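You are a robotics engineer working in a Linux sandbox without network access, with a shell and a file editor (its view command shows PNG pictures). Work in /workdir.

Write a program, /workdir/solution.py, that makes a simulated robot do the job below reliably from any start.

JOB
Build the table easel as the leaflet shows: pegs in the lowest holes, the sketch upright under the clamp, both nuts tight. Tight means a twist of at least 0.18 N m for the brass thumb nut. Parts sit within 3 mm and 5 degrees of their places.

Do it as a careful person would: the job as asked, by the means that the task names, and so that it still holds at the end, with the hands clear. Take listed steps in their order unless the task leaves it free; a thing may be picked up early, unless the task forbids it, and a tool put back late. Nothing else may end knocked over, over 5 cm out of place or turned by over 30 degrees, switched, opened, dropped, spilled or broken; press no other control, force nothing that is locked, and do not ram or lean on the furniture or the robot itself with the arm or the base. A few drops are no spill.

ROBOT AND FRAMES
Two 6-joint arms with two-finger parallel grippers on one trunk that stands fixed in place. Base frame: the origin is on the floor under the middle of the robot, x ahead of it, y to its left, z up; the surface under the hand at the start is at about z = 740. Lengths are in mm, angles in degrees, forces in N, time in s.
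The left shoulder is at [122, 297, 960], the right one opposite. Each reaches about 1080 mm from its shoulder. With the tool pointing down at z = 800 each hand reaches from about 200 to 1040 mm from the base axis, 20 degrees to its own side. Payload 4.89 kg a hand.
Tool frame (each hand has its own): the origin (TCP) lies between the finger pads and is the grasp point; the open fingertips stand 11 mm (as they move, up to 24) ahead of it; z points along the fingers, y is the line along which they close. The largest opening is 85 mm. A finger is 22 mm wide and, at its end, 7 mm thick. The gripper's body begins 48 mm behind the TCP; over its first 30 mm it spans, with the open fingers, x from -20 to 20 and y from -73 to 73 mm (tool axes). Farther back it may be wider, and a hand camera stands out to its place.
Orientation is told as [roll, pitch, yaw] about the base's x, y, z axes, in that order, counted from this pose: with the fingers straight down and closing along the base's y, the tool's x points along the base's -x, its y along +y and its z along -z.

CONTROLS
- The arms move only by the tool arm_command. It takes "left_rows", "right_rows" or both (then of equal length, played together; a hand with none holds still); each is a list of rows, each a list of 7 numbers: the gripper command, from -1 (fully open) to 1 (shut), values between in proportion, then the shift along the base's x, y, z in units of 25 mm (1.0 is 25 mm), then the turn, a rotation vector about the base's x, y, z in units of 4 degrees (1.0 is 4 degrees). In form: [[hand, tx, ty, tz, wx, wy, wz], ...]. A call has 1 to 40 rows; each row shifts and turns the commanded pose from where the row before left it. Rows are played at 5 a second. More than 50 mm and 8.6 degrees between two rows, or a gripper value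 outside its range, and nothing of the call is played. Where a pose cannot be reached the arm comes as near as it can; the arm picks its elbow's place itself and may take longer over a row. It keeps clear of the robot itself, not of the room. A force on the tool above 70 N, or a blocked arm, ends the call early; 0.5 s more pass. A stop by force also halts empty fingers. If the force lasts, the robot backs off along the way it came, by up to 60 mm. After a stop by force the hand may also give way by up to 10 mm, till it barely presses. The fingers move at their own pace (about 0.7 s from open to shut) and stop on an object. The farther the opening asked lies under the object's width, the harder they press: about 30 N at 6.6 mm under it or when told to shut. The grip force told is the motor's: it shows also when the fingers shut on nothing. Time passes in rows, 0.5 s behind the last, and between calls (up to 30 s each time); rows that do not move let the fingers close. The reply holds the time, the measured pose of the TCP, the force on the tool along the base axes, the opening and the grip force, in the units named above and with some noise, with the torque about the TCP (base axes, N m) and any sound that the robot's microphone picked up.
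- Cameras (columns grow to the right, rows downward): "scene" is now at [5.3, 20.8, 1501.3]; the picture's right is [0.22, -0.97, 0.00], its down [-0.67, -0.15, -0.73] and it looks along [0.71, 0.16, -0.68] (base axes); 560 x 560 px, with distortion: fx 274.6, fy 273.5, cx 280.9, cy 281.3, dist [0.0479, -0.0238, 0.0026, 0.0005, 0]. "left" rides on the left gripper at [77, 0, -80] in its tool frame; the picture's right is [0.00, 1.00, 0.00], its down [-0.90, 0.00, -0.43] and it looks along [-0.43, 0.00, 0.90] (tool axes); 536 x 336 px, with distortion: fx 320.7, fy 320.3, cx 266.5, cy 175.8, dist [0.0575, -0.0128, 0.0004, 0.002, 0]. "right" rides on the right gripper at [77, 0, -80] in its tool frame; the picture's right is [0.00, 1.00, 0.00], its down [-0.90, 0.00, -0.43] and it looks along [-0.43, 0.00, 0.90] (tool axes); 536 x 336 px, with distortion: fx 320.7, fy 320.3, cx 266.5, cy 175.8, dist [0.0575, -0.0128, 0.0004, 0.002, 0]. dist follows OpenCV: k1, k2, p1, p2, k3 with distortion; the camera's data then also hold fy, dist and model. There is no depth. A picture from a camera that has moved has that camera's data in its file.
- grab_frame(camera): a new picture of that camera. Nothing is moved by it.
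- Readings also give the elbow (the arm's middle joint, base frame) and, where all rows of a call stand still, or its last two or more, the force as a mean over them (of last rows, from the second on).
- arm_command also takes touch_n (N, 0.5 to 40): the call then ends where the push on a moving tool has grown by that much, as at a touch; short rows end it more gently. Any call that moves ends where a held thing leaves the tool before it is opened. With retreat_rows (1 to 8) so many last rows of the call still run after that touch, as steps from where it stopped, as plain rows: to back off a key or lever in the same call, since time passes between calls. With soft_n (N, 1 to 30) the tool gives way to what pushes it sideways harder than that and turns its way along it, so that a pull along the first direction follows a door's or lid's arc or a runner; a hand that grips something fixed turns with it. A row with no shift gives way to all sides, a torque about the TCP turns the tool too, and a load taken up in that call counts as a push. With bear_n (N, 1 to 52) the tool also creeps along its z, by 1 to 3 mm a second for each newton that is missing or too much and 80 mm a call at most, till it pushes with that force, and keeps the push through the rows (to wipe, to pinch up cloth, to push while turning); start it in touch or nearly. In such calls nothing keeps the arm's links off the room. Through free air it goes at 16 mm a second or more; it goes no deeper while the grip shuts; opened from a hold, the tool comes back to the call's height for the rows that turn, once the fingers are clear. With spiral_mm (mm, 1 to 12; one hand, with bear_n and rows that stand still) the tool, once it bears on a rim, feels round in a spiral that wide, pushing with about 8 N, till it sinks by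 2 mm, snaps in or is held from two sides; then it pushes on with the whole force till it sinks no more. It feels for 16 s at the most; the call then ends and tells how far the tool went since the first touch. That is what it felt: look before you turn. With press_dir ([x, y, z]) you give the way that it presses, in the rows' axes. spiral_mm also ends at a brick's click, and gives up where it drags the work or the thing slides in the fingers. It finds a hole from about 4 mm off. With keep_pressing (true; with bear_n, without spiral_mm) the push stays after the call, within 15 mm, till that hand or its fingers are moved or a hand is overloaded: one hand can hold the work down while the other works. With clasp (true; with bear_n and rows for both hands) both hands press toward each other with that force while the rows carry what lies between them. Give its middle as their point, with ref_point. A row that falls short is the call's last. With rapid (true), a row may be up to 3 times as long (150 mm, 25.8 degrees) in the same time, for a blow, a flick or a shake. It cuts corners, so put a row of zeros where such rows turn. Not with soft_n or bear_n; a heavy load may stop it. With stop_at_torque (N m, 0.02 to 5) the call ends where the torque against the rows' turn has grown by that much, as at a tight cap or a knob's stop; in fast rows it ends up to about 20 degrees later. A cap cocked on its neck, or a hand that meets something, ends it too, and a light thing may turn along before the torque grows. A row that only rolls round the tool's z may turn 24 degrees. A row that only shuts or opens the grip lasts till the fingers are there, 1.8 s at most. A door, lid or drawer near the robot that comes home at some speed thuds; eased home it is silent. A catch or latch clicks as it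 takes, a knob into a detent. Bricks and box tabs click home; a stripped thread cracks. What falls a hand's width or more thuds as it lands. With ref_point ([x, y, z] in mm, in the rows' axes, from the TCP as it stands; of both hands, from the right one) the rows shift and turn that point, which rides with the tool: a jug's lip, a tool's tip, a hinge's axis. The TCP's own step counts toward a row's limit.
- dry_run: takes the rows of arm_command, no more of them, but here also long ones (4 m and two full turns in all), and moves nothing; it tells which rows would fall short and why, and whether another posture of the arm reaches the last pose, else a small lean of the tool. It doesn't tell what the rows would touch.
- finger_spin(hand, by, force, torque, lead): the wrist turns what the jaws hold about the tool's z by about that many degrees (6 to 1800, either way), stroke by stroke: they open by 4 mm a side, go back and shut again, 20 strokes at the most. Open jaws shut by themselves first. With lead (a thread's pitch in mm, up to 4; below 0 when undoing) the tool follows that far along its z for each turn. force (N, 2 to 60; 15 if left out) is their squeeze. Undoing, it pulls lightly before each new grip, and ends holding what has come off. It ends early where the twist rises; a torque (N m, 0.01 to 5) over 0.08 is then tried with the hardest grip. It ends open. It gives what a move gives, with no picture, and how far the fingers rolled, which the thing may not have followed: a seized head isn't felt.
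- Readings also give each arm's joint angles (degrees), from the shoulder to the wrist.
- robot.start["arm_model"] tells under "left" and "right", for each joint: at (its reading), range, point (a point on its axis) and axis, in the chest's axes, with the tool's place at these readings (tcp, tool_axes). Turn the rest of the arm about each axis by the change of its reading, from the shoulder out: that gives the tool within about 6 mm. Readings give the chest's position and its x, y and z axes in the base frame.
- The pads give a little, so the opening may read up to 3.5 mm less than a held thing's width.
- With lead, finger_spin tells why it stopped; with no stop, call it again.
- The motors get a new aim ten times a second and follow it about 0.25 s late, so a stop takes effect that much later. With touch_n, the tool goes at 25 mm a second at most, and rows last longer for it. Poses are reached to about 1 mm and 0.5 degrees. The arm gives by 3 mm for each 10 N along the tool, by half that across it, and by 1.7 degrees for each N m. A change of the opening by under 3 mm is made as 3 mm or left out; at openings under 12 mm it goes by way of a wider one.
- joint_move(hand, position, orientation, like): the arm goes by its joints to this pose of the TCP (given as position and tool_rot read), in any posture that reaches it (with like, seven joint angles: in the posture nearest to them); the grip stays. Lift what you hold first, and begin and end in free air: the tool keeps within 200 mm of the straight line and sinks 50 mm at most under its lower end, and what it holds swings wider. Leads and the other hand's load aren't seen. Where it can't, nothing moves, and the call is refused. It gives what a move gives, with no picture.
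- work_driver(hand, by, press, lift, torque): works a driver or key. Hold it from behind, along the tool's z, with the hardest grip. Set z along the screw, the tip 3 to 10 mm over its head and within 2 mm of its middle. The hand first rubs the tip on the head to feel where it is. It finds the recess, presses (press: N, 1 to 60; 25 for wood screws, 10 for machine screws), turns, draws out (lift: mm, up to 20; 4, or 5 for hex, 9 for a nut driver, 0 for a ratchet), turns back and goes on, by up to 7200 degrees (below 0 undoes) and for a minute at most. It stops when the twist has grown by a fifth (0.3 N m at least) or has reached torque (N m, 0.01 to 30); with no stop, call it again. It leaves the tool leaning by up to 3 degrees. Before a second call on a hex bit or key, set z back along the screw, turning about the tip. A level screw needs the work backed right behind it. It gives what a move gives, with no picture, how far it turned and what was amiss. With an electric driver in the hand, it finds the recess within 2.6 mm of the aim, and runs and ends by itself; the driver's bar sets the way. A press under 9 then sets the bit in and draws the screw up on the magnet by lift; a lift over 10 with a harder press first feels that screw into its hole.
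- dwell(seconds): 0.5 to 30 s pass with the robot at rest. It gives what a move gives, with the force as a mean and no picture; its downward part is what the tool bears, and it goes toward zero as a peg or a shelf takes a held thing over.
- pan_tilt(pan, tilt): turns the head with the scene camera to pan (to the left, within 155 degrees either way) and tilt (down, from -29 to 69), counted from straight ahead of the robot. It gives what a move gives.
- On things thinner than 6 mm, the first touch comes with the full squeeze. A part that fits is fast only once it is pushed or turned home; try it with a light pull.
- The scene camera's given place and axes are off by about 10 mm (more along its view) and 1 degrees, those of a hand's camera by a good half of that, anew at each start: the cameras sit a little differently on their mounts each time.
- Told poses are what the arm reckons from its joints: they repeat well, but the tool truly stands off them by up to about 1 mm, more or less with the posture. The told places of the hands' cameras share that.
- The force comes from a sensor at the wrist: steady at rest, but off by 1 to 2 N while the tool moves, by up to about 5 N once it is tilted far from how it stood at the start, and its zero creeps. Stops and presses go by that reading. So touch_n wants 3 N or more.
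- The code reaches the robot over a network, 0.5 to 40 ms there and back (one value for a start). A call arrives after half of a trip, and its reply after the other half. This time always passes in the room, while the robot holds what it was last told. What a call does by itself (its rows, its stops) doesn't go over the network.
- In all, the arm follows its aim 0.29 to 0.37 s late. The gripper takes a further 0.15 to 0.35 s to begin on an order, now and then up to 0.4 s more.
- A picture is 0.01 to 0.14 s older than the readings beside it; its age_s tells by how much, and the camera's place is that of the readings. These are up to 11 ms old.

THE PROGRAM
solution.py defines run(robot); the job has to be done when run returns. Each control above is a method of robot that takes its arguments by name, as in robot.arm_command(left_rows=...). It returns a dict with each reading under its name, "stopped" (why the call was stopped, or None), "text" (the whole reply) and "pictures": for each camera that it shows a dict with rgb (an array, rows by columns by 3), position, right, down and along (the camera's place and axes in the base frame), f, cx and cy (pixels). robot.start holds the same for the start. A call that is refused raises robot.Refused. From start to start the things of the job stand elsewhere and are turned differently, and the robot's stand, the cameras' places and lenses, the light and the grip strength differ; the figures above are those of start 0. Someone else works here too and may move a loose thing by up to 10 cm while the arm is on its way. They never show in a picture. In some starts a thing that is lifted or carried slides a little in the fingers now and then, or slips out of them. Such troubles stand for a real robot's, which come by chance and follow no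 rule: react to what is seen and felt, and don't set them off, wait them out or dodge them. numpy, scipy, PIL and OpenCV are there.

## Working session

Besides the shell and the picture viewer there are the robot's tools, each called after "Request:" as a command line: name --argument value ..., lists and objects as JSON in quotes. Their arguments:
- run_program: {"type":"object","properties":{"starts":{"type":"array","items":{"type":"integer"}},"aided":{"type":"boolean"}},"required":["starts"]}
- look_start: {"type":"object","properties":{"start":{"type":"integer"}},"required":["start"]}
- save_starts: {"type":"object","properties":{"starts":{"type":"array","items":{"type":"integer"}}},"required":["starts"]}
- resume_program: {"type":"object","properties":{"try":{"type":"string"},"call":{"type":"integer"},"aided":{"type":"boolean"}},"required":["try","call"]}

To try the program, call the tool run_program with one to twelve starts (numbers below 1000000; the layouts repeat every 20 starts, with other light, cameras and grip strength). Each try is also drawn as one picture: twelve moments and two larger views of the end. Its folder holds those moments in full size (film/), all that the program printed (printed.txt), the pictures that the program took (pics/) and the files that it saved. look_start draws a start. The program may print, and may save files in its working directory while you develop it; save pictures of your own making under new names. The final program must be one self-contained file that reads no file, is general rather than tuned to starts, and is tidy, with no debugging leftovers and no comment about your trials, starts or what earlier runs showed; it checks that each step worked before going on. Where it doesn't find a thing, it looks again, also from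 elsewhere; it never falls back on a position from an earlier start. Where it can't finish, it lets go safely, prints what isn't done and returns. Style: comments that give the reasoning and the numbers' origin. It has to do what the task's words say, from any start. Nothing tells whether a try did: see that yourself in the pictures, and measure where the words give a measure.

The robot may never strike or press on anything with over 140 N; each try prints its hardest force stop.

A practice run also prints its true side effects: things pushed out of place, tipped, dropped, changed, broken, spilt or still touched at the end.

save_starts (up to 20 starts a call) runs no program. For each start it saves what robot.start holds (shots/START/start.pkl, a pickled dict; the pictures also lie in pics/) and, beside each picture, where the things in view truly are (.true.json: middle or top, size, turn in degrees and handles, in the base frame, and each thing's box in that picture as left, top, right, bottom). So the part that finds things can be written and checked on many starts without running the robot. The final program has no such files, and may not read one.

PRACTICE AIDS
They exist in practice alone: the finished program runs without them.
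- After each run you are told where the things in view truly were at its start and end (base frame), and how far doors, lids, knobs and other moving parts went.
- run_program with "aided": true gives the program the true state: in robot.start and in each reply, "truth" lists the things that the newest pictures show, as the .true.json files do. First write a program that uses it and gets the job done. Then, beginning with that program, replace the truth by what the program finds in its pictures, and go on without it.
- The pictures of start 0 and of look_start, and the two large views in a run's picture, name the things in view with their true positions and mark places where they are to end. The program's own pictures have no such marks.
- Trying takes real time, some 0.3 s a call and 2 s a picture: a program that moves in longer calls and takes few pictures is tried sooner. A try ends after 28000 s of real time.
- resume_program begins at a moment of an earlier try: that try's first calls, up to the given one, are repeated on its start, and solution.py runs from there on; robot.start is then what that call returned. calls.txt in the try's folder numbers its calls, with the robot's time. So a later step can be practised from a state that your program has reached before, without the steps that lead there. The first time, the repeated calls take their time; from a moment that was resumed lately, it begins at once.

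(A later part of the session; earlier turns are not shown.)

```bash
cd /workdir/dev && sed -n 1,420p p9_job.py
```

```text
# ---------------------------------------------------------------------------
# The job.
# ---------------------------------------------------------------------------
# The leaflet's steps: each part, and its place in the base's frame.
STEPS = [("upright", FEET @ shift(side * SPAN)) for side in (1, -1)]
STEPS += [("peg", EASEL @ shift(side * SPAN, 8, LOW_HOLE) @ rx(90)) for side in (-1, 1)]
STEPS += [("ledge", EASEL @ shift(0, 0, LEDGE_Z)),
          ("canvas", EASEL @ shift(0, -16.5, LEDGE_Z + BOARD)),
          ("clamp", EASEL @ shift(0, 0, LEDGE_Z + BOARD + CANVAS[2])),
          ("rail", EASEL @ shift(0, 0, POST))]
STEPS += [(kind, EASEL @ shift(side * SPAN, 0, POST + BOARD + z)) for kind, z in (("washer", 0), ("nut", 2)) for side in (-1, 1)]
STEPS += [("cup", RECESS @ shift(0, 0, -11))]
COUNTS = collections.Counter(kind for kind, _ in STEPS)
MOVABLE = list(COUNTS)
LIGHT = ("upright", "peg", "ledge", "clamp", "rail", "cup")     # these may be laid aside

# How a part goes home along its own z. gates: how far from its place it must pass a rim, the
# first where it meets its mates; stop: how far from its place the fingers must leave it;
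# push: the force that shows that it is home, in N; looks: where it is held while the camera
# measures the mates, as (away from the camera, towards the front, over the first gate). A part
# hides what is under it, so it is held aside; a board so far that both studs show.
# safe: how far from its place its mates hold it, so that it may be let go and pressed on later;
# retreat: how far the hand backs straight off afterwards; at the top it has little reach left;
# doubt: how far short of its stop it counts as home. A washer any higher is on the stud's
# chamfer; a nut is meant to be, and its depth tells nothing.
Fitting = collections.namedtuple("Fitting", "gates stop push looks safe retreat doubt", defaults=[0, 45, 2.5])
FITTINGS = {
    "upright": Fitting([SOCKET_DEPTH], 0, 20, [(0, 0, 25), (0, 0, 5)], safe=10),
    "peg": Fitting([16], 0, 26, [(0, 0, 25), (0, 0, 5)], safe=11),
    "ledge": Fitting([STUD_TIP - LEDGE_Z, POST - LEDGE_Z], 0, 5, [(0, 42, 25)], safe=155),
    "canvas": Fitting([6], 0, 3, [(0, 15, 25)]),
    "clamp": Fitting([49, 21, 6], 0, 6, [(0, 55, 25), (70, 55, 25)], safe=16.5),
    "rail": Fitting([STUD_TIP - POST], 0, 6, [(0, 40, 25), (70, 40, 25)], safe=12),
    "washer": Fitting([10], 5.3, 3, [(0, 0, 27), (24, 36, 14), (24, -36, 14), (22, 0, 14)], retreat=32, doubt=0.6),
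    "nut": Fitting([8], 5.3, 3, [(0, 0, 27), (24, 24, 14), (24, -24, 14)], retreat=30, doubt=4.5),
    "cup": Fitting([11, 7], 0, 5, [(0, 0, 40)]),
}
# Where a part is tried again when it lands on a rim, in mm from the first aim. The narrowest
# lead-in, a stud's, catches it from 1.2 mm off, so these leave no gaps.
PROBES = [(0, 0)] + [(1.9 * np.cos(a), 1.9 * np.sin(a)) for a in np.radians([0, 180, 60, 240, 120, 300])]
RUN_DOWN = 5 * 360      # a nut has 6 mm to go at a pitch of 1 mm; after this turn it is within 1 mm

# The camera's x, y (to the arm's own side) and height over the table, the tool's pitch and
# yaw, and the opening. Together the two arms' views cover the table from several sides.
SURVEY = [(560, 420, 540, 15, 0, 85), (730, 400, 500, -5, 0, 50), (780, 440, 450, 5, -75, 85),
          (680, 90, 490, -5, 0, 85), (540, 70, 520, 15, 0, 50), (620, 40, 450, 5, 70, 85)]
# Close views of a thing: the tool's pitch and yaw, the distance for the base, and the opening.
CLOSE_UPS = [(0, 0, 400, 85), (-25, 70, 330, 60), (-30, 0, 280, 85), (-10, -45, 360, 60), (10, -90, 400, 85)]


class Job(Hands):
    def __init__(self, robot):
        super().__init__(robot)
        self.base = None
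        self.block_x = None     # the way that the small parts' block points
        self.doubted = set()    # kinds that a hand has had trouble with: they may lie any way
        self.flaws = []         # what is built in, but not as it should be

    def built(self, kinds=None):
        return [t for t in self.things if t.place is not None and (kinds is None or t.kind in kinds)]

    def move_easel(self, move):
        for thing in self.built():
            thing.pose = move @ thing.pose

    def missing(self, kind):
        return COUNTS.get(kind, 1) - sum(t.kind == kind for t in self.things)

    # -- Looking ------------------------------------------------------------
    @contextlib.contextmanager
    def minding(self, things):
        """For a while, keep the arms clear of these too."""
        self.things += things
        try:
            yield
        finally:
            self.things = [t for t in self.things if t not in things]

    def tour(self, round_number):
        """Views of the whole table; each further round takes them from other places. What
        stands there may be unknown, so the arms stay over the canvas and the leaflet."""
        dx, dy, dyaw = ((0, 0, 0), (-50, 70, 25), (20, -70, -25))[round_number % 3]
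        views = []
        for arm in self.arms:
            self.park(arm)
        with self.minding([Thing("unknown", shift(x, 0, self.table), plain_shape((depth, 1600, height)))
                           for x, depth, height in ((600, 400, 140), (1100, 640, 275))]):
            for arm in self.arms:
                self.park(self.other(arm))
                for x, y, height, pitch, yaw, arm.opening in SURVEY:
                    tool = rz(arm.sign * (yaw + dyaw)) @ ry(pitch) @ DOWN
                    eye = np.array([x + dx, arm.sign * (y + dy), self.table + height])
                    views += self.view_from(arm, moved(tool, eye - (tool @ CAMERA)[:3, 3]))
        return views

    def view_from(self, arm, tool):
        """A list of one view, or of none if the arm cannot get there."""
        poses = self.route(arm, tool)
        return [] if poses is None or arm.play(poses) else [arm.look()]

    def close_ups(self, arm, centre, scale=1.0):
        self.park(self.other(arm))
        views = []
        for pitch, yaw, distance, arm.opening in CLOSE_UPS:
            tool = rz(-arm.sign * yaw) @ ry(pitch) @ DOWN
            views += self.view_from(arm, moved(tool, centre - apply(tool @ CAMERA, (0, 0, scale * distance))))
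        return views

    def first_sight(self, views):
        """Learn the table's tints, and the cameras' mounts from the base, which way round
        ever its edges fit best."""
        for arm in self.arms:
            # The table top is the least red thing in view, and fills about half of it.
            tints = np.vstack([v.tints()[~v.blind & (v.rgb[..., 0] < 250)] for v in views if v.arm is arm])
            arm.teal = np.median(tints[tints[:, 0] < np.percentile(tints[:, 0], 15) + 0.1], 0)

        def best(arm, guesses):
            results = []
            for guess in guesses:
                arm.mount = CAMERA
                results.append((*calibrate(arm, [v for v in views if v.arm is arm], guess), arm.mount))
            return max(results, key=lambda result: result[1], default=(None, 0, CAMERA))

        # A camera that sees little of the base may settle on wrong edges, so it starts once
        # more from where the other one has found it.
        guesses = [place @ under for _, place, under in Plan(views, self.table).candidates("base", False)]
        results = [best(arm, guesses) for arm in self.arms]
        surer = max(results, key=lambda result: result[1])
        results = [result if result is surer else max(result, best(arm, surer[:1]), key=lambda result: result[1])
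                   for arm, result in zip(self.arms, results)] if guesses else results
        log("first sight", min(r[1] for r in results), [(untwist(inv(CAMERA) @ m), b[2, 3], e) for b, e, m in results])  #DEV
        if min(edges for _, edges, _ in results) < 0.65 or gap(results[0][0], results[1][0])[0] > 10:
            raise Trouble("the base is not in sight")
        for arm, (_, _, mount) in zip(self.arms, results):
            arm.mount = mount
        for view in views:
            view.hang()
        self.table = np.mean([base[2, 3] for base, _, _ in results])
        self.base = Thing("base", surer[0])
        self.base.place = shift()
        self.things = [self.base]

    def survey(self, round_number):
        """Find the easel and all loose things anew: from afar those that lie as the kit is
        laid out, and then the others close up."""
        views = self.tour(round_number)
        if self.base is None:
            self.first_sight(views)
        plan = Plan(views, self.table)
        if self.top is None:
            self.top = plan.top
        self.find_easel(plan)
        self.things = self.built() + self.loose("holder")
        for thing in self.built():
            plan.strike_out(thing)
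        for kind in (k for k in LOOKS if k not in self.doubted and LOOKS[k][0] != BRASS):
            for _ in range(self.missing(kind)):
                for merit, _, pose in plan.find(kind, self.solids())[:1]:
                    log("  found", kind, "%.2f" % merit, pose[:3, 3], round(heading(pose[:3, 0])))  #DEV
                    # Of the leaflet, only the foot is sought by colour.
                    if merit > {"leaflet": 0.3, "block": 0.45}.get(kind, 0.6):
                        self.add(plan, kind, pose)
        for kind in (k for k in LOOKS if k in MOVABLE):
            while self.missing(kind) and self.hunt(plan, kind):
                pass

    def find_easel(self, plan):
        fits = []
        for guess in [self.base.pose] + [place @ under for _, place, under in plan.candidates("base", False)]:
            parts = [Thing(t.kind, guess @ t.place) for t in self.built()]
            move, edges = fit(plan.views, parts, guess, FROM_AFAR, (), (14, 8, 4, 2.5))
            fits.append((edges, move @ guess))
        edges, pose = max(fits, key=lambda found: found[0])
        log("  found easel", edges, pose[:3, 3])  #DEV
        if edges < 0.4:
            raise Trouble("the easel is not in sight")
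        self.move_easel(pose @ inv(self.base.pose))

    def add(self, plan, kind, pose):
        """Take note of a found thing, and of those whose places go with it."""
        if kind == "block":     # its edges are the same both ways round, but not its brass, while it has all
            if self.block_x is None:
                self.block_x = max((pose, pose @ rz(180)), key=lambda T: sum(
                    plan.brass(T @ seat) for seat in SEATS["nut"] + SEATS["washer"]))[:3, 0]
            pose = pose if pose[:3, 0] @ self.block_x > 0 else pose @ rz(180)
        self.things = [t for t in self.things if not t.kind == kind == "holder"] + [Thing(kind, pose)]
        plan.strike_out(self.things[-1])
        if kind == "canvas" and 4 < pose[2, 3] - self.table < 12 and pose[2, 2] > 0.99:
            self.add(plan, "holder", moved(pose, (0, 0, -8)))
        for small, seat in ((k, pose @ seat) for k in SEATS for seat in SEATS[k] if kind == "block"):
            move, edges = fit(plan.views, [Thing(small, seat)], seat, (2, 2, 1e-3, 1e-3, 1e-3, 1e-3), self.solids())
            log("  seat", small, edges, plan.brass(seat))  #DEV
            seated = edges > 0.7 if small == "peg" else plan.brass(seat) > 0.35 and small not in self.doubted
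            if seated and self.missing(small):
                self.add(plan, small, move @ seat)

    def hunt(self, plan, kind):
        """Look closely where the far views show something like a thing; True if it is one."""
        leads = [(merit, Thing(kind, pose), [moved(place, (0, 0, self.table - place[2, 3]))])
                 for merit, place, pose in plan.find(kind, self.solids(), anywhere=True)[:4] if merit > 0.3]
        # A peg that lies on the block is as dark as it, and only its edges can show it.
        leads += [(0, Thing("block", t.pose), [t.pose @ shift(x, y) for x in range(-90, 91, 12) for y in range(-42, 43, 12)])
                  for t in self.loose("block") if kind == "peg"]
        for merit, suspect, places in leads:
            pose, views = suspect.pose, []
            arms = sorted(self.arms, key=lambda a: -a.sign * pose[1, 3])
            with self.minding([suspect]):
                for scale, arm in itertools.product((0.6 if suspect.kind in ROUND else 0.9, 1.15), arms):
                    if len(views) < 3:
                        views += self.close_ups(arm, suspect.middle(), scale)
            log("  hunt", kind, merit, suspect.middle(), len(views))  #DEV
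            if len(views) > 1:
                merit, pose = locate(views, kind, places, self.solids())
                log("    close", merit, Thing(kind, pose).middle(), "tilt", np.degrees(np.arccos(pose[2, 2].clip(-1, 1))))  #DEV
                shot("hunt_" + kind, views[0], [Thing(kind, pose)], self.solids())  #DEV
            if merit > (0.62 if len(views) > 1 else 0.75):
                self.add(plan, kind, pose)
                return True
        return False

    def measure(self):
        """Close views of the base fix each camera's mount more exactly than the far ones."""
        heights = []
        for arm in self.arms:
            views, mount = self.close_ups(arm, apply(self.base.pose, (0, 0, 30))), arm.mount
            pose, edges = calibrate(arm, views, self.base.pose, self.solids([self.base]))
            log("measure", arm.side, len(views), edges, untwist(inv(CAMERA) @ arm.mount), pose[:3, 3], heading(pose[:3, 0]))  #DEV
            if edges < 0.6:
                arm.mount = mount
                raise Trouble("the base is not where it was")
            self.base.pose = pose
            heights.append(pose[2, 3])
        for thing in self.things:
            thing.pose = moved(thing.pose, (0, 0, np.mean(heights) - (pose[2, 3] if thing is self.base else self.table)))
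        self.table = np.mean(heights)

    # -- Planning -----------------------------------------------------------
    def station(self, goal, tool, fitting, look=(0, 0, 25)):
        """The tool's pose for one of a fitting's looks; tool is its pose in the part's frame."""
        lengthwise, aside, height = look
        T = goal @ shift(0, 0, fitting.gates[0] + height) @ tool
        front = T[:3, 1] * (-1 if T[:3, 1] @ self.base.pose[:3, 1] > 0 else 1)
        return moved(T, aside * front + lengthwise * np.cross(T[:3, 1], goal[:3, 2]))

    def seatings(self, thing, place):
        """The arms and grips that can seat a thing, each with its best turn of the place."""
        fitting = FITTINGS[thing.kind]
        found = {}
        # The other hand holds the base against a peg, which it cannot if the arms cross.
        for arm in (a for a in self.arms if thing.kind != "peg" or a.sign * place[0, 3] < 0):
            obstacles = self.obstacles(arm, [thing], [self.other(arm).rest])

            def merit(goal, grip):
                way_in = [self.station(goal, grip.tool, fitting, fitting.looks[0])]
                way_in += [goal @ shift(0, 0, h) @ grip.tool for h in np.linspace(fitting.gates[0] + 8, fitting.stop, 4)]
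                # A peg is seen best, and the hand is highest, with the camera straight above it.
                rolled = abs(way_in[0][2, 1]) if thing.kind == "peg" else 0
                if way_in[0][2, 2] > -0.3 or rolled > 0.6:
                    return -np.inf
                room = self.room_along(arm, way_in, obstacles, grip.width, close=True, enough=ENOUGH)
                if room >= ENOUGH:
                    way_out = [way_in[-1] @ shift(0, 0, -d) for d in (0, 20, fitting.retreat)]
                    room = min(room, self.room_along(arm, way_out, obstacles, grip.width + 12, close=True))
                return min(room, AMPLE) - AMPLE + self.ease(arm, way_in[0]) - 12 * rolled if room >= ENOUGH else -np.inf

            known = {}      # many pairs of grip and turn put the tool in the same pose
            for grip, way in itertools.product((g for g in grips(thing.kind) if g.builds), likenesses(thing.kind)):
                key = ((way @ grip.tool).round(3) + 0).tobytes()
                if key not in known:
                    known[key] = merit(self.base.pose @ place @ way, grip)
                if known[key] - grip.cost > found.get((arm, grip), [-np.inf])[0]:
                    found[arm, grip] = Hold(known[key] - grip.cost, arm, grip, None, place @ way)
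        return list(found.values())

    def best_way(self, kind, place):
        """The holds that can seat a part of that kind; and the best of them that can also
        take one where it lies, or None, with that part."""
        if not self.loose(kind):
            raise Trouble("no %s is in sight" % kind)
        among = self.seatings(self.loose(kind)[0], place)
        options = [(hold, thing) for thing in self.loose(kind) for hold in self.holds(thing, thing.pose, among)]
        return among, *max(options, key=lambda option: option[0].merit, default=(None, self.loose(kind)[0]))

    def rehearse(self, base_pose, skip=()):
        """Go through the steps in thought, with the base at that pose. Yields for each the
        room as it will then be and the result of best_way. The skipped things are left out."""
        stage = copy.copy(self)
        stage.base = Thing("base", base_pose)
        stage.things = [stage.base] + [t for t in self.things if t is not self.base and t not in skip]
        for kind, place in STEPS:
            if stage.loose(kind):
                among, hold, thing = stage.best_way(kind, place)
                yield stage, among, hold, thing
                stage.things.remove(thing)
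            stage.things.append(Thing(kind, base_pose @ place))
            stage.things[-1].place = place

    def base_spot(self):
        """Where to build: facing the robot and about 600 mm ahead, as the arms hardly reach
        the nuts beyond 700. Costs are in mm from there. Parts in the way can be laid aside;
        the block, the canvas and the leaflet stay where they are."""
        others = [(t, t.footprint()) for t in self.things if t is not self.base]
        wishes = [(shift(x, y, self.table) @ rz(yaw - 90), 0) for x in range(545, 730, 10)
                  for y in range(-220, 230, 10) for yaw in range(-30, 31, 10)] + [(self.base.pose, -60)]
        options = []
        for pose, cost in wishes:
            x, y, askew = pose[0, 3], pose[1, 3], abs(wrap(heading(pose[:3, 0]) + 90))
            cost += 0.5 * abs(x - 600) + 2 * max(x - 680, 0) + 0.2 * abs(y) + 0.5 * askew + 5 * max(askew - 30, 0)
            centre, size, angle = Thing("base", pose).footprint()
            patch = centre, np.add(size, 0 if pose is self.base.pose else 30), angle
            in_way = [t for t, other in others if overlap(patch, other)]
            if inset(self.top, cv2.boxPoints((centre, size, angle))).min() > 3 and all(t.kind in LIGHT for t in in_way):
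                options.append((cost + 40 * len(in_way), pose, in_way))
        best, tried = (np.inf, None, None), []
        for cost, pose, in_way in sorted(options, key=lambda option: option[0]):
            if cost >= best[0] or len(tried) == 14:
                break
            if all(distance + 2 * angle > 45 for distance, angle in (gap(pose, other) for other in tried)):
                tried.append(pose)
                # The pegs may push the base back by some 8 mm.
                for _, among, hold, thing in self.rehearse(pose @ shift(0, 8), in_way):
                    # A washer laid on the bare table is hard to take up again.
                    cost += 4 * max(-hold.merit - 6, 0) if hold else 1000 if not among else 150 if thing.kind == "washer" else 50
                    if cost >= best[0]:
                        break
                log("  spot", pose[:2, 3], round(heading(pose[:3, 0]) + 90), len(in_way), cost, thing.kind)  #DEV
                best = min(best, (cost, pose, in_way), key=lambda option: option[0])
        if best[1] is None:
            raise Trouble("there is no room for the base")
        return best[1:]

    def place_base(self):
        pose, in_way = self.base_spot()
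        for thing in in_way:
            if not self.shift_to(thing, self.free_spots(thing, [Thing("base", pose).footprint(40)])):
                raise Trouble("the %s cannot be laid aside" % thing.kind)
        if pose is not self.base.pose and not self.shift_to(self.base, [pose]):
            raise Trouble("the base cannot be moved")

    def prepare(self):
        """Move what the growing easel would bar from the hands, while it can still be had."""
        for stage, among, hold, thing in self.rehearse(self.base.pose):
            if hold is None and not stage.holds(thing, thing.pose):
                self.shift_to(thing, self.free_spots(thing, [self.base.footprint(40)]),
                              lambda spot: stage.holds(thing, spot, among))

    # -- Building -----------------------------------------------------------
    def build(self, kind, place):
        """Fetch a part and seat it. One that no grip takes straight there is first laid
        down where one does, or freed of a neighbour."""
        if kind in self.doubted and self.missing(kind) and self.fallen_home(kind, place):
            return
        keep_off = [self.base.footprint(40)]
        for _ in range(4):
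            among, hold, thing = self.best_way(kind, place)
            if hold:
                self.take(thing, hold)
                return self.seat(hold.arm)
            if not among:
                break
            if any(self.shift_to(thing, self.free_spots(thing, keep_off),
                                 lambda spot: self.holds(thing, spot, None if upside_down(thing) else among))
                   for thing in self.loose(kind)):
                continue
            neighbours = [t for thing in self.loose(kind) if not self.holds(thing, thing.pose) for t in self.loose()
                          if t is not thing and t.kind in LIGHT and self.holds(thing, thing.pose, but=[t])]
            if not any(self.shift_to(t, self.free_spots(t, keep_off + [t.footprint(30)])) for t in neighbours):
                break
        raise Trouble("no hand can bring a %s to its place" % kind)

    def brace(self, arm, goal, tool):
        """Press the base down for the other hand, which has that pose in a peg's frame: a peg
        takes more force than the 6 N at which the base slides. With 48 N on the plate's front
        half, friction holds 40 N in line with the peg, and 20 N from the plate's far end."""
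        fitting = FITTINGS["peg"]
        busy = [self.station(goal, tool, fitting), goal @ shift(0, 0, -15) @ tool, goal @ tool @ shift(0, 0, -fitting.retreat)]
        obstacles = self.obstacles(arm, [self.base], busy)
        with_base = self.obstacles(arm, (), busy)
        peg_x = apply(inv(self.base.pose), busy[0][:3, 3])[0]
        points = [(x, y) for x in (-108, -75, -45, -15, 15, 45, 75, 108) for y in (-55, -35, -12)
                  if np.hypot(*RECESS[:2, 3] - (x, y)) > 32]
        ways = itertools.product(points, (15, 30, 42), range(0, 360, 30), range(0, 360, 45))
        arm.opening, tried = 0, 0
        for (x, y), lean, towards, roll in sorted(ways, key=lambda way: abs(way[0][0] - peg_x) + 2 * way[1]):
            touch = self.base.pose @ shift(x, y, PLATE + lean / 5) @ rz(towards) @ ry(lean) @ rz(roll) @ shift(0, 0, 24) @ DOWN
            poses = [moved(touch, (0, 0, dz)) for dz in (10, 30, 50)]
            if self.room_along(arm, poses, obstacles, 0, enough=12) < 12 or self.room_along(arm, poses, with_base, 0) < 5:
                continue
            # While the hand presses, its aim lies some 22 mm under the plate's top.
            if not self.guard_allows(arm, [poses[-1], touch, moved(touch, (0, 0, -22))], busy):
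                continue
            poses, tried = self.route(arm, poses[-1]), tried + 1
            if poses is None and tried < 12:
                continue
            if poses is None or arm.play(poses):
                break
            log("  brace", round(peg_x), x, y, lean, towards, roll)  #DEV
            arm.way_out = arm.aim
            arm.line(moved(touch, (0, 0, 8)))
            arm.play([arm.aim] * 10, bear_n=48, press_dir=[0, 0, -1], keep_pressing=True)
            log("  braced", arm.pose[:3, 3] - touch[:3, 3], arm.force)  #DEV
            return
        raise Trouble("the free hand cannot hold the base")

    def sight_easel(self, views):
        """Find what is built so far in new pictures, and return how it has moved."""
        easel = self.built()
        self.move_easel(shift(0, 0, self.table - self.base.pose[2, 3]))

        def trial(x=0, y=0, yaw=0):
            start = self.base.pose @ shift(x, y) @ rz(yaw) @ inv(self.base.pose)
            parts = [Thing(t.kind, start @ t.pose) for t in easel]
            move, edges = fit(views, parts, self.base.pose, CLOSE_UP, self.solids(easel), (14, 8, 4, 2.5))
            return move @ start, edges

        move, edges = trial()
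        if edges < 0.55:    # a push or a nut's twist may have moved it farther than one fit reaches
            starts = itertools.product((-8, 0, 8), (-8, 0, 8), (-4, 0, 4))
```

```bash
cd /workdir/dev && sed -n 420,770p p9_job.py
```

```text
            starts = itertools.product((-8, 0, 8), (-8, 0, 8), (-4, 0, 4))
            best = max(itertools.starmap(trial, starts), key=lambda found: found[1])
            move, edges = best if best[1] > edges + 0.1 else (move, edges)
        log("  easel", untwist(inv(self.base.pose) @ move @ self.base.pose), edges)  #DEV
        if edges < 0.4:
            shot("lost", views[-1], easel, self.solids(easel))  #DEV
            raise Trouble("the easel is not where it was")
        self.move_easel(move)
        return move

    def line_up(self, arm, place, views):
        """Measure the load and its mates in the same pictures, so that the camera's own
        errors cancel. Returns the pose that the load is to end in, and how well a mate is seen."""
        thing = arm.load
        views.append(arm.look())
        if self.in_hand(arm, views[-1]) < 0.3 and len(views) == 1:
            raise Trouble("the %s is not seen in the fingers" % thing.kind)
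        views[-1].load = placed(thing.shape, arm.pose @ thing.held)
        if len(views) == 1:
            self.sight_easel(views)
        mates = sorted(self.built(["upright"]), key=lambda t: gap(t.place, place)[0])
        if thing.kind in ("upright", "cup"):
            mates = [self.base]
        elif thing.kind in ROUND:
            mates = mates[:1]
        for mate in mates:
            # An upright may lean any way within its play, which is 3 mm at its top.
            pivot, sigma = (self.base.pose @ place, (1.5, 1.5, 1, 0.3, 0.3, 0.3)) if mate is self.base else \
                (mate.pose @ shift(0, 0, SOCKET_DEPTH / 2), (1.2, 1.2, 0.7, 0.6, 0.6, 0.3))
            move, edges = fit(views, [mate], pivot, sigma, self.solids([mate, thing]), (10, 5, 2.5))
            if thing.kind == "nut":
                # A stud is hard to see against its washer, but the washer's rim shows where it
                # is. The washer lies back by its 0.3 mm of play, unless it hangs on the thread.
                washer = Thing("washer", moved(mate.pose @ inv(mate.place) @ place @ shift(0, 0, -2), 0.3 * self.base.pose[:3, 1]))
                both = fit(views, [mate, washer], pivot, sigma, self.solids([mate, thing, *self.built(["washer"])]), (14, 8, 4, 2.5))
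                log("  stud alone", edges, "with washer", both[1])  #DEV
                move, edges = both if both[1] > min(edges, 0.55) else (move, edges)
            mate.pose = move @ mate.pose
            log("  mate", untwist(inv(pivot) @ move @ pivot), edges, "top", apply(inv(self.base.pose @ mate.place) @ mate.pose, (0, 0, POST)) - [0, 0, POST])  #DEV
        shot("line_" + thing.kind, views[-1], mates + [Thing(thing.kind, arm.pose @ thing.held)], self.solids(mates + [thing]))  #DEV
        one, two = (t.pose @ inv(t.place) @ place for t in (mates[0], mates[-1]))
        return one @ twist(untwist(inv(one) @ two) / 2), edges

    def press(self, arm, goal, fitting, idle):
        """Go along the goal's z until the push is reached, in short steps at the gates, and
        give way to what pushes or twists the load aside. idle: the force and torque in free
        air. Returns how far the load then is from its place."""
        axes, drag, strains = goal[:3, :3], 0, 0
        for _ in range(80):
            load = arm.pose @ arm.load.held
            left = (inv(goal) @ load)[2, 3]
            force = (arm.force - idle[0]) @ axes
            torque = arm.torque - idle[1] + np.cross(arm.pose[:3, 3] - load[:3, 3], arm.force - idle[0]) / 1000
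            log("    ", untwist(inv(goal) @ load), force, torque @ axes, arm.width)  #DEV
            # A snug part's drag is under 9 N at the first rim and grows by up to 2.5 N a mm.
            # At the end, 5 N more than the last drag show that the part is home.
            depth, at_end = fitting.gates[0] - 2 - left, left < fitting.stop + 1.5
            inside = depth > 0 and not at_end
            push = min(fitting.push, drag + 5 if at_end else 9 + 2.5 * max(depth, 0))
            strains += force[2] > push
            if strains > (3 if inside and arm.load.kind == "upright" else 0) or left < fitting.stop - (6 if fitting.stop else 3):
                break
            if load[:3, 2] @ axes[:, 2] < np.cos(np.radians(4)):    # no fit has that much play: it rides on a rim
                break
            drag = max(force[2], 0) if inside else drag
            step = min(left - gate - 1 for gate in fitting.gates + [-1] if left > gate - 5)
            step = 0 if force[2] > push else np.clip(step, 2.5, np.clip(fitting.gates[0] / 4, 2.5, 18))
            # The arm bends by 0.15 mm a newton sideways; under 1.5 N and 0.08 N m the readings
            # are noise. A part that jams is eased by 4 degrees a N m, twice the arm's own give.
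            give = np.where(np.abs(force[:2]) > 1.5, 0.15 * force[:2], 0)
            ease = np.clip(4 * torque, -0.8, 0.8) * (np.abs(torque) > 0.08) * (inside and force[2] > 3)
            about = shift(*load[:3, 3])
            aim = moved(about @ turn(ease) @ inv(about) @ arm.aim, axes @ [*give, -step])
            stopped = arm.line(aim, 4.5, touch_n=push + 4)
            if stopped:
                log("    stopped", stopped, arm.force)  #DEV
                strains += 1
        return (inv(goal) @ arm.pose @ arm.load.held)[2, 3]

    @staticmethod
    def feel(arm, goal, force, width):
        """Feel round in a spiral for the hole on whose rim the load bears; True if it sank."""
        felt = arm.play([arm.aim] * 5, bear_n=force, spiral_mm=width, press_dir=[float(v) for v in -goal[:3, 2]])
        log("  spiral", untwist(inv(goal) @ arm.pose @ arm.load.held), arm.force)  #DEV
        return "sank" in str(felt)

    def insert(self, arm, goal, fitting):
        """Press the load home; where it lands on a rim, lift it and try beside that spot."""
        thing, height = arm.load, fitting.gates[0] + 2
        for tries, (dx, dy) in enumerate(PROBES):
            across = arm.pose[:3, 1]
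            aim = moved(goal, dx * np.cross(goal[:3, 2], across) + dy * across)
            arm.settle(aim @ shift(0, 0, height) @ inv(thing.held))
            idle = arm.force, arm.torque
            left = self.press(arm, aim, fitting, idle)
            # The shoulder over the cup's foot catches on the rim from 0.5 mm off.
            if thing.kind == "cup" and left > 4 and self.feel(arm, aim, 6, 2.5):
                left = self.press(arm, aim, fitting, idle)
            # Heights are good to 1.5 mm, so the same one again and again may well be the end.
            if left < fitting.stop + fitting.doubt + 0.2 * tries:
                return
            log("  stuck", dx, dy, left)  #DEV
            height = left + 3
            if min(abs(left - gate) for gate in fitting.gates) > 4.5:
                break
            arm.line(moved(arm.pose, 3 * goal[:3, 2]))
        # It may only have slid in the fingers; and a board, if pulled, would take the uprights along.
        if left > fitting.safe:
            raise Trouble("the %s sticks %.0f mm short of its place" % (thing.kind, left))

    def drive(self, arm, goal, fitting):
        """Press a peg in. Its hole catches it from 0.7 mm off only, finer than the arm steps,
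        so from the rim it is felt in."""
        arm.settle(goal @ shift(0, 0, fitting.gates[0] + 2) @ inv(arm.load.held))
        idle = arm.force, arm.torque
        if self.press(arm, goal, fitting, idle) > fitting.safe:
            if not self.feel(arm, goal, 8, 3.5) or self.press(arm, goal, fitting, idle) > fitting.safe:
                raise Trouble("the peg does not find its hole")

    def poke(self, arm, peg):
        """Push a peg on with the shut fingers' foremost corner. It may take 15 N, and at
        about that it slides in a weak grip."""
        axis, start = peg[:3, 2], arm.aim
        corner = apply(start, (-10 * np.sign(start[:3, 0] @ axis), 0, 23))
        before = moved(start, apply(peg, (0, 0, 48 + 6)) - corner)
        arm.line(moved(start, 12 * axis))
        arm.jaws(0)
        if not arm.line(before, 5, touch_n=6):
            arm.line(moved(before, -30 * axis), 1.2, touch_n=20)
        log("  poked", untwist(inv(before) @ arm.pose), arm.force)  #DEV
        arm.line(moved(arm.pose, 14 * axis), 8)
        arm.line(moved(start, 12 * axis), 8)
        arm.jaws(26)

    def approach(self, arm, place):
        """Bring the load before its place, and return the pose that it is to end in."""
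        thing, fitting = arm.load, FITTINGS[arm.load.kind]
        goal, views = self.base.pose @ place, []

        def station(*look):
            return self.station(goal, inv(thing.held), fitting, *look)

        self.travel(arm, station(fitting.looks[0]))
        if thing.kind == "peg":
            self.brace(self.other(arm), goal, inv(thing.held))
        goal, edges = self.line_up(arm, place, views)
        arm.way_out = station()
        for look in fitting.looks[1:]:
            poses = between(arm.aim, station(look), 12)
            if self.room_along(arm, poses, self.obstacles(arm), close=True) > ENOUGH and not arm.play(poses + poses[-1:]):
                goal, edges = self.line_up(arm, place, views)
        # Other parts show by their depth that they are on their mates. A nut goes 1 mm deep only.
        if thing.kind == "nut" and edges < 0.45:
            raise Trouble("the stud is not seen well enough")
        if any(fitting.looks[-1][:2]):
            arm.line(station((0, 0, 10)), 12)
        return goal

    def inspect(self, arm, thing, goal):
        """The pose that a part is to end in, and how far it stands out of it, or None if it is
        not there: by a new picture, and if that does not show it, from other sides too."""
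        thing.pose, views = goal, [arm.look()]
        if thing.kind == "peg":     # the push may have moved the base
            thing.pose = goal = self.sight_easel(views) @ goal
        for look_again in (False, True):
            if look_again:
                self.other(arm).back_out()
                views += self.close_ups(arm, thing.middle())
            pivot = goal @ shift(0, 0, thing.hull()[:, 2].mean())
            trials = [(height, *fit(views, [Thing(thing.kind, goal @ shift(0, 0, height))], pivot, (2, 2, 3, 1, 1, 1), self.solids([thing])))
                      for height in (0, 5, 10)]
            height, move, edges = max(trials, key=lambda trial: trial[2] - 0.02 * trial[0])
            found = move @ goal @ shift(0, 0, height)
            log("  result", untwist(inv(goal) @ found), edges, [round(float(t[2]), 2) for t in trials])  #DEV
            shot("done_" + thing.kind, views[0], [t for t in self.built() if t is not thing] + [Thing(thing.kind, found)])  #DEV
            # In one picture, up to half of an absent part's edges fall on those of its mates.
            if edges > (0.47 if look_again else 0.6):
                return goal, (inv(goal) @ found)[2, 3]
        return goal, None

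    def finish(self, arm, goal, fitting):
        """Tighten the load if it is a nut, else take the push off it, and let go.
        Returns False for a nut that is not tight."""
        tight = arm.load.kind != "nut" or self.screw(arm)
        if arm.load.kind != "nut":
            arm.line(moved(arm.pose, goal[:3, 2] * 0.5))
        self.let_go(arm, arm.pose @ shift(0, 0, -fitting.retreat))
        return tight

    def seat(self, arm):
        """Build the load in, let go, and make sure of it."""
        thing, fitting = arm.load, FITTINGS[arm.load.kind]
        goal = self.approach(arm, arm.hold.place)
        (self.drive if thing.kind == "peg" else self.insert)(arm, goal, fitting)
        tool = inv(thing.held)
        self.make_sure(arm, thing, goal, tool, self.finish(arm, goal, fitting))

    def stand_by(self, arm, thing, tool):
        """Bring the open hand before a part on the easel, to where it backs off after seating it."""
        arm.opening = arm.hold.grip.width + 12
        self.travel(arm, thing.pose @ tool @ shift(0, 0, -FITTINGS[thing.kind].retreat))

    def fallen_home(self, kind, place):
        """Whether a missing part has dropped into its place; then it is made sure of like any other."""
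        thing = Thing(kind, self.base.pose @ place)
        for hold in sorted(self.seatings(thing, place), key=lambda hold: -hold.merit)[:1]:
            arm, thing.pose = hold.arm, self.base.pose @ hold.place
            arm.hold = hold
            self.park(self.other(arm))
            with self.minding([thing]):
                self.stand_by(arm, thing, hold.grip.tool)
                goal, proud = self.inspect(arm, thing, thing.pose)
            if proud is not None:
                self.things.append(thing)
                self.make_sure(arm, thing, goal, hold.grip.tool, tight=kind != "nut")
                return True
        return False

    def make_sure(self, arm, thing, goal, tool, tight):
        """Look at a part that is let go, and if it is short of its place, press it on where it
        is. Pictures tell that to 1.5 mm for a peg, else to 2.5 mm."""
        fitting, helper = FITTINGS[thing.kind], self.other(arm)
        for last in (False, False, True):
            goal, proud = self.inspect(arm, thing, goal)
            if proud is None:
                raise Trouble("the %s is not seen in its place" % thing.kind)
            thing.pose = goal @ shift(0, 0, max(proud, 0))
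            # A washer that hangs on its stud's thread is run down by the nut.
            home = tight and (thing.turned > RUN_DOWN or proud < {"peg": 1.5, "washer": np.inf}.get(thing.kind, 2.5))
            if home or last:
                break
            log("  AGAIN", proud, tight)  #DEV
            if gap(arm.aim, thing.pose @ tool)[0] > fitting.retreat + 30:
                self.stand_by(arm, thing, tool)
            arm.way_out = arm.aim
            if thing.kind == "peg":
                if helper.way_out is None:
                    self.brace(helper, goal, tool)
                self.poke(arm, thing.pose)
            # The hand stays turned as it is: after screwing, its joint may be at a stop.
            elif not arm.line(moved(arm.aim, (thing.pose @ tool - arm.aim)[:3, 3]), 5, touch_n=6):
                arm.jaws(0)
                arm.load, thing.held = thing, inv(tool)
                arm.hold, arm.gripped = arm.hold._replace(source=thing.pose), thing.held
                if thing.kind != "nut":
                    self.press(arm, goal, fitting._replace(push=fitting.push + 4), (arm.force, arm.torque))
                tight = self.finish(arm, goal, fitting)
            arm.back_out()
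        if not tight or (proud > 3 and not home):
            self.flaws.append("a %s is %s" % (thing.kind, "%.0f mm short of its place" % proud if tight else "not tight"))
        thing.place = EASEL @ inv(FEET) @ arm.hold.place if thing.kind == "upright" else arm.hold.place
        for part in self.built():
            part.pose = self.base.pose @ part.place
        helper.back_out()
        self.park(helper)

    def screw(self, arm):
        """The nut is tightened to 0.28 N m, which leaves the sensor's 0.03 N m of noise three
        times over the 0.18 asked for. Returns whether that twist was reached. The turns tell
        how far down the nut is; the hand's own height strays by 3 mm over the strokes."""
        nut = arm.load

        def spin(by, torque):
            reply = arm.read(arm.robot.finger_spin(hand=arm.side, by=by, force=20, torque=torque, lead=float(np.sign(by))))
            arm.aim = arm.pose
            nut.turned += reply["fingers rolled"]
            log("    spin", by, nut.turned, arm.width, arm.force, arm.torque)  #DEV
            if arm.width < arm.hold.grip.width - 3.5:
                arm.lost, nut.turned = True, 0
                raise Trouble("the nut has fallen off its stud")
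            return "rose to the torque asked" in str(reply["stopped"])

        freed = False
        for _ in range(6):
            if spin(1800, 0.28):
                if nut.turned > RUN_DOWN or freed:
                    return True
                spin(-180, 0.6)     # a nut that binds high on its stud sits askew; a turn back frees it
                freed = True
        return False

    # -- After a mishap -----------------------------------------------------
    def clear_hands(self):
        """Back out of close quarters, and put down what a hand still holds."""
        for arm in self.arms:
            if arm.lost:        # it is taken to lie under the hand until it is found again
                self.solids()
                thing, arm.load, arm.lost = arm.load, None, False
                thing.pose = moved(thing.pose, (0, 0, self.table - thing.outline()[:, 2].min()))
            if not arm.load and arm.opening == 0 and arm.width > 1:
                arm.jaws(arm.width + 12)
            arm.back_out()
        for arm in self.arms:
            if arm.load:
                self.park(self.other(arm))
                self.put_away(arm)

    def put_away(self, arm):
        """Set the load down as it lay before: where it came from, or on the bare table."""
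        thing, hold = arm.load, arm.hold
        stand_in = Thing(thing.kind, hold.source)
        spots = itertools.chain([hold.source] * (thing.kind != "canvas"), self.free_spots(stand_in, [self.base.footprint(40)]))
        tried = []
        for spot in itertools.islice(spots, 400):
            if len(tried) < 3 and all(gap(spot, other)[0] > 80 for other in tried) and self.holds(thing, spot, [hold]):
                if self.set_down(arm, spot, doubt=True):
                    return
                tried.append(spot)
        raise Trouble("there is no room to put the %s down" % thing.kind)


def run(robot):
    job = Job(robot)
    tasks = [("setting the base", job.place_base), ("measuring", job.measure), ("making room", job.prepare)]
    tasks += [("fitting the " + kind, functools.partial(job.build, kind, place)) for kind, place in STEPS]
    troubles, unsure = [], True
    DEV["W"], total = job, len(tasks)  #DEV
    if RESUME: del tasks[:restore(job, pickle.loads(base64.b64decode(RESUME)))]; unsure = False  #DEV
    while tasks and troubles.count(tasks[0]) < 6:
        try:
            if unsure:
                job.clear_hands()
                job.survey(len(troubles))
                unsure = False
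                checkpoint(job, total - len(tasks))  #DEV
            tasks[0][1]()
            del tasks[0]
            checkpoint(job, total - len(tasks))  #DEV
            if total - len(tasks) >= STOP: return  #DEV
        except Exception as trouble:    # whatever it is, the remedy is to free the hands and look anew
            print("While %s: %s." % (tasks[0][0], trouble))
            log("TROUBLE", trouble, "" if isinstance(trouble, Trouble) else __import__("traceback").format_exc()); [shot("trouble", a.look(), [t for t in job.things if t.kind in SHAPES]) for a in job.arms if gap(a.pose, a.rest)[0] > 30]  #DEV
            if STRICT: return  #DEV
            troubles, unsure = troubles + tasks[:1], True
            job.doubted.add(job.latest)
    for last_step in [job.clear_hands] + [functools.partial(job.park, arm) for arm in job.arms]:
        try:
            last_step()
        except (Trouble, robot.Refused) as trouble:
            print("While clearing the hands: %s." % trouble)
    log("TRUTH", [(t["name"], t["centre"], t["yaw"], t["tilt"]) for t in robot.grab_frame(camera="scene").get("truth", [])])  #DEV
    undone = job.flaws + [name for name, _ in tasks]
    print("Not done: %s." % "; ".join(undone) if undone else "The easel is built.")
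```

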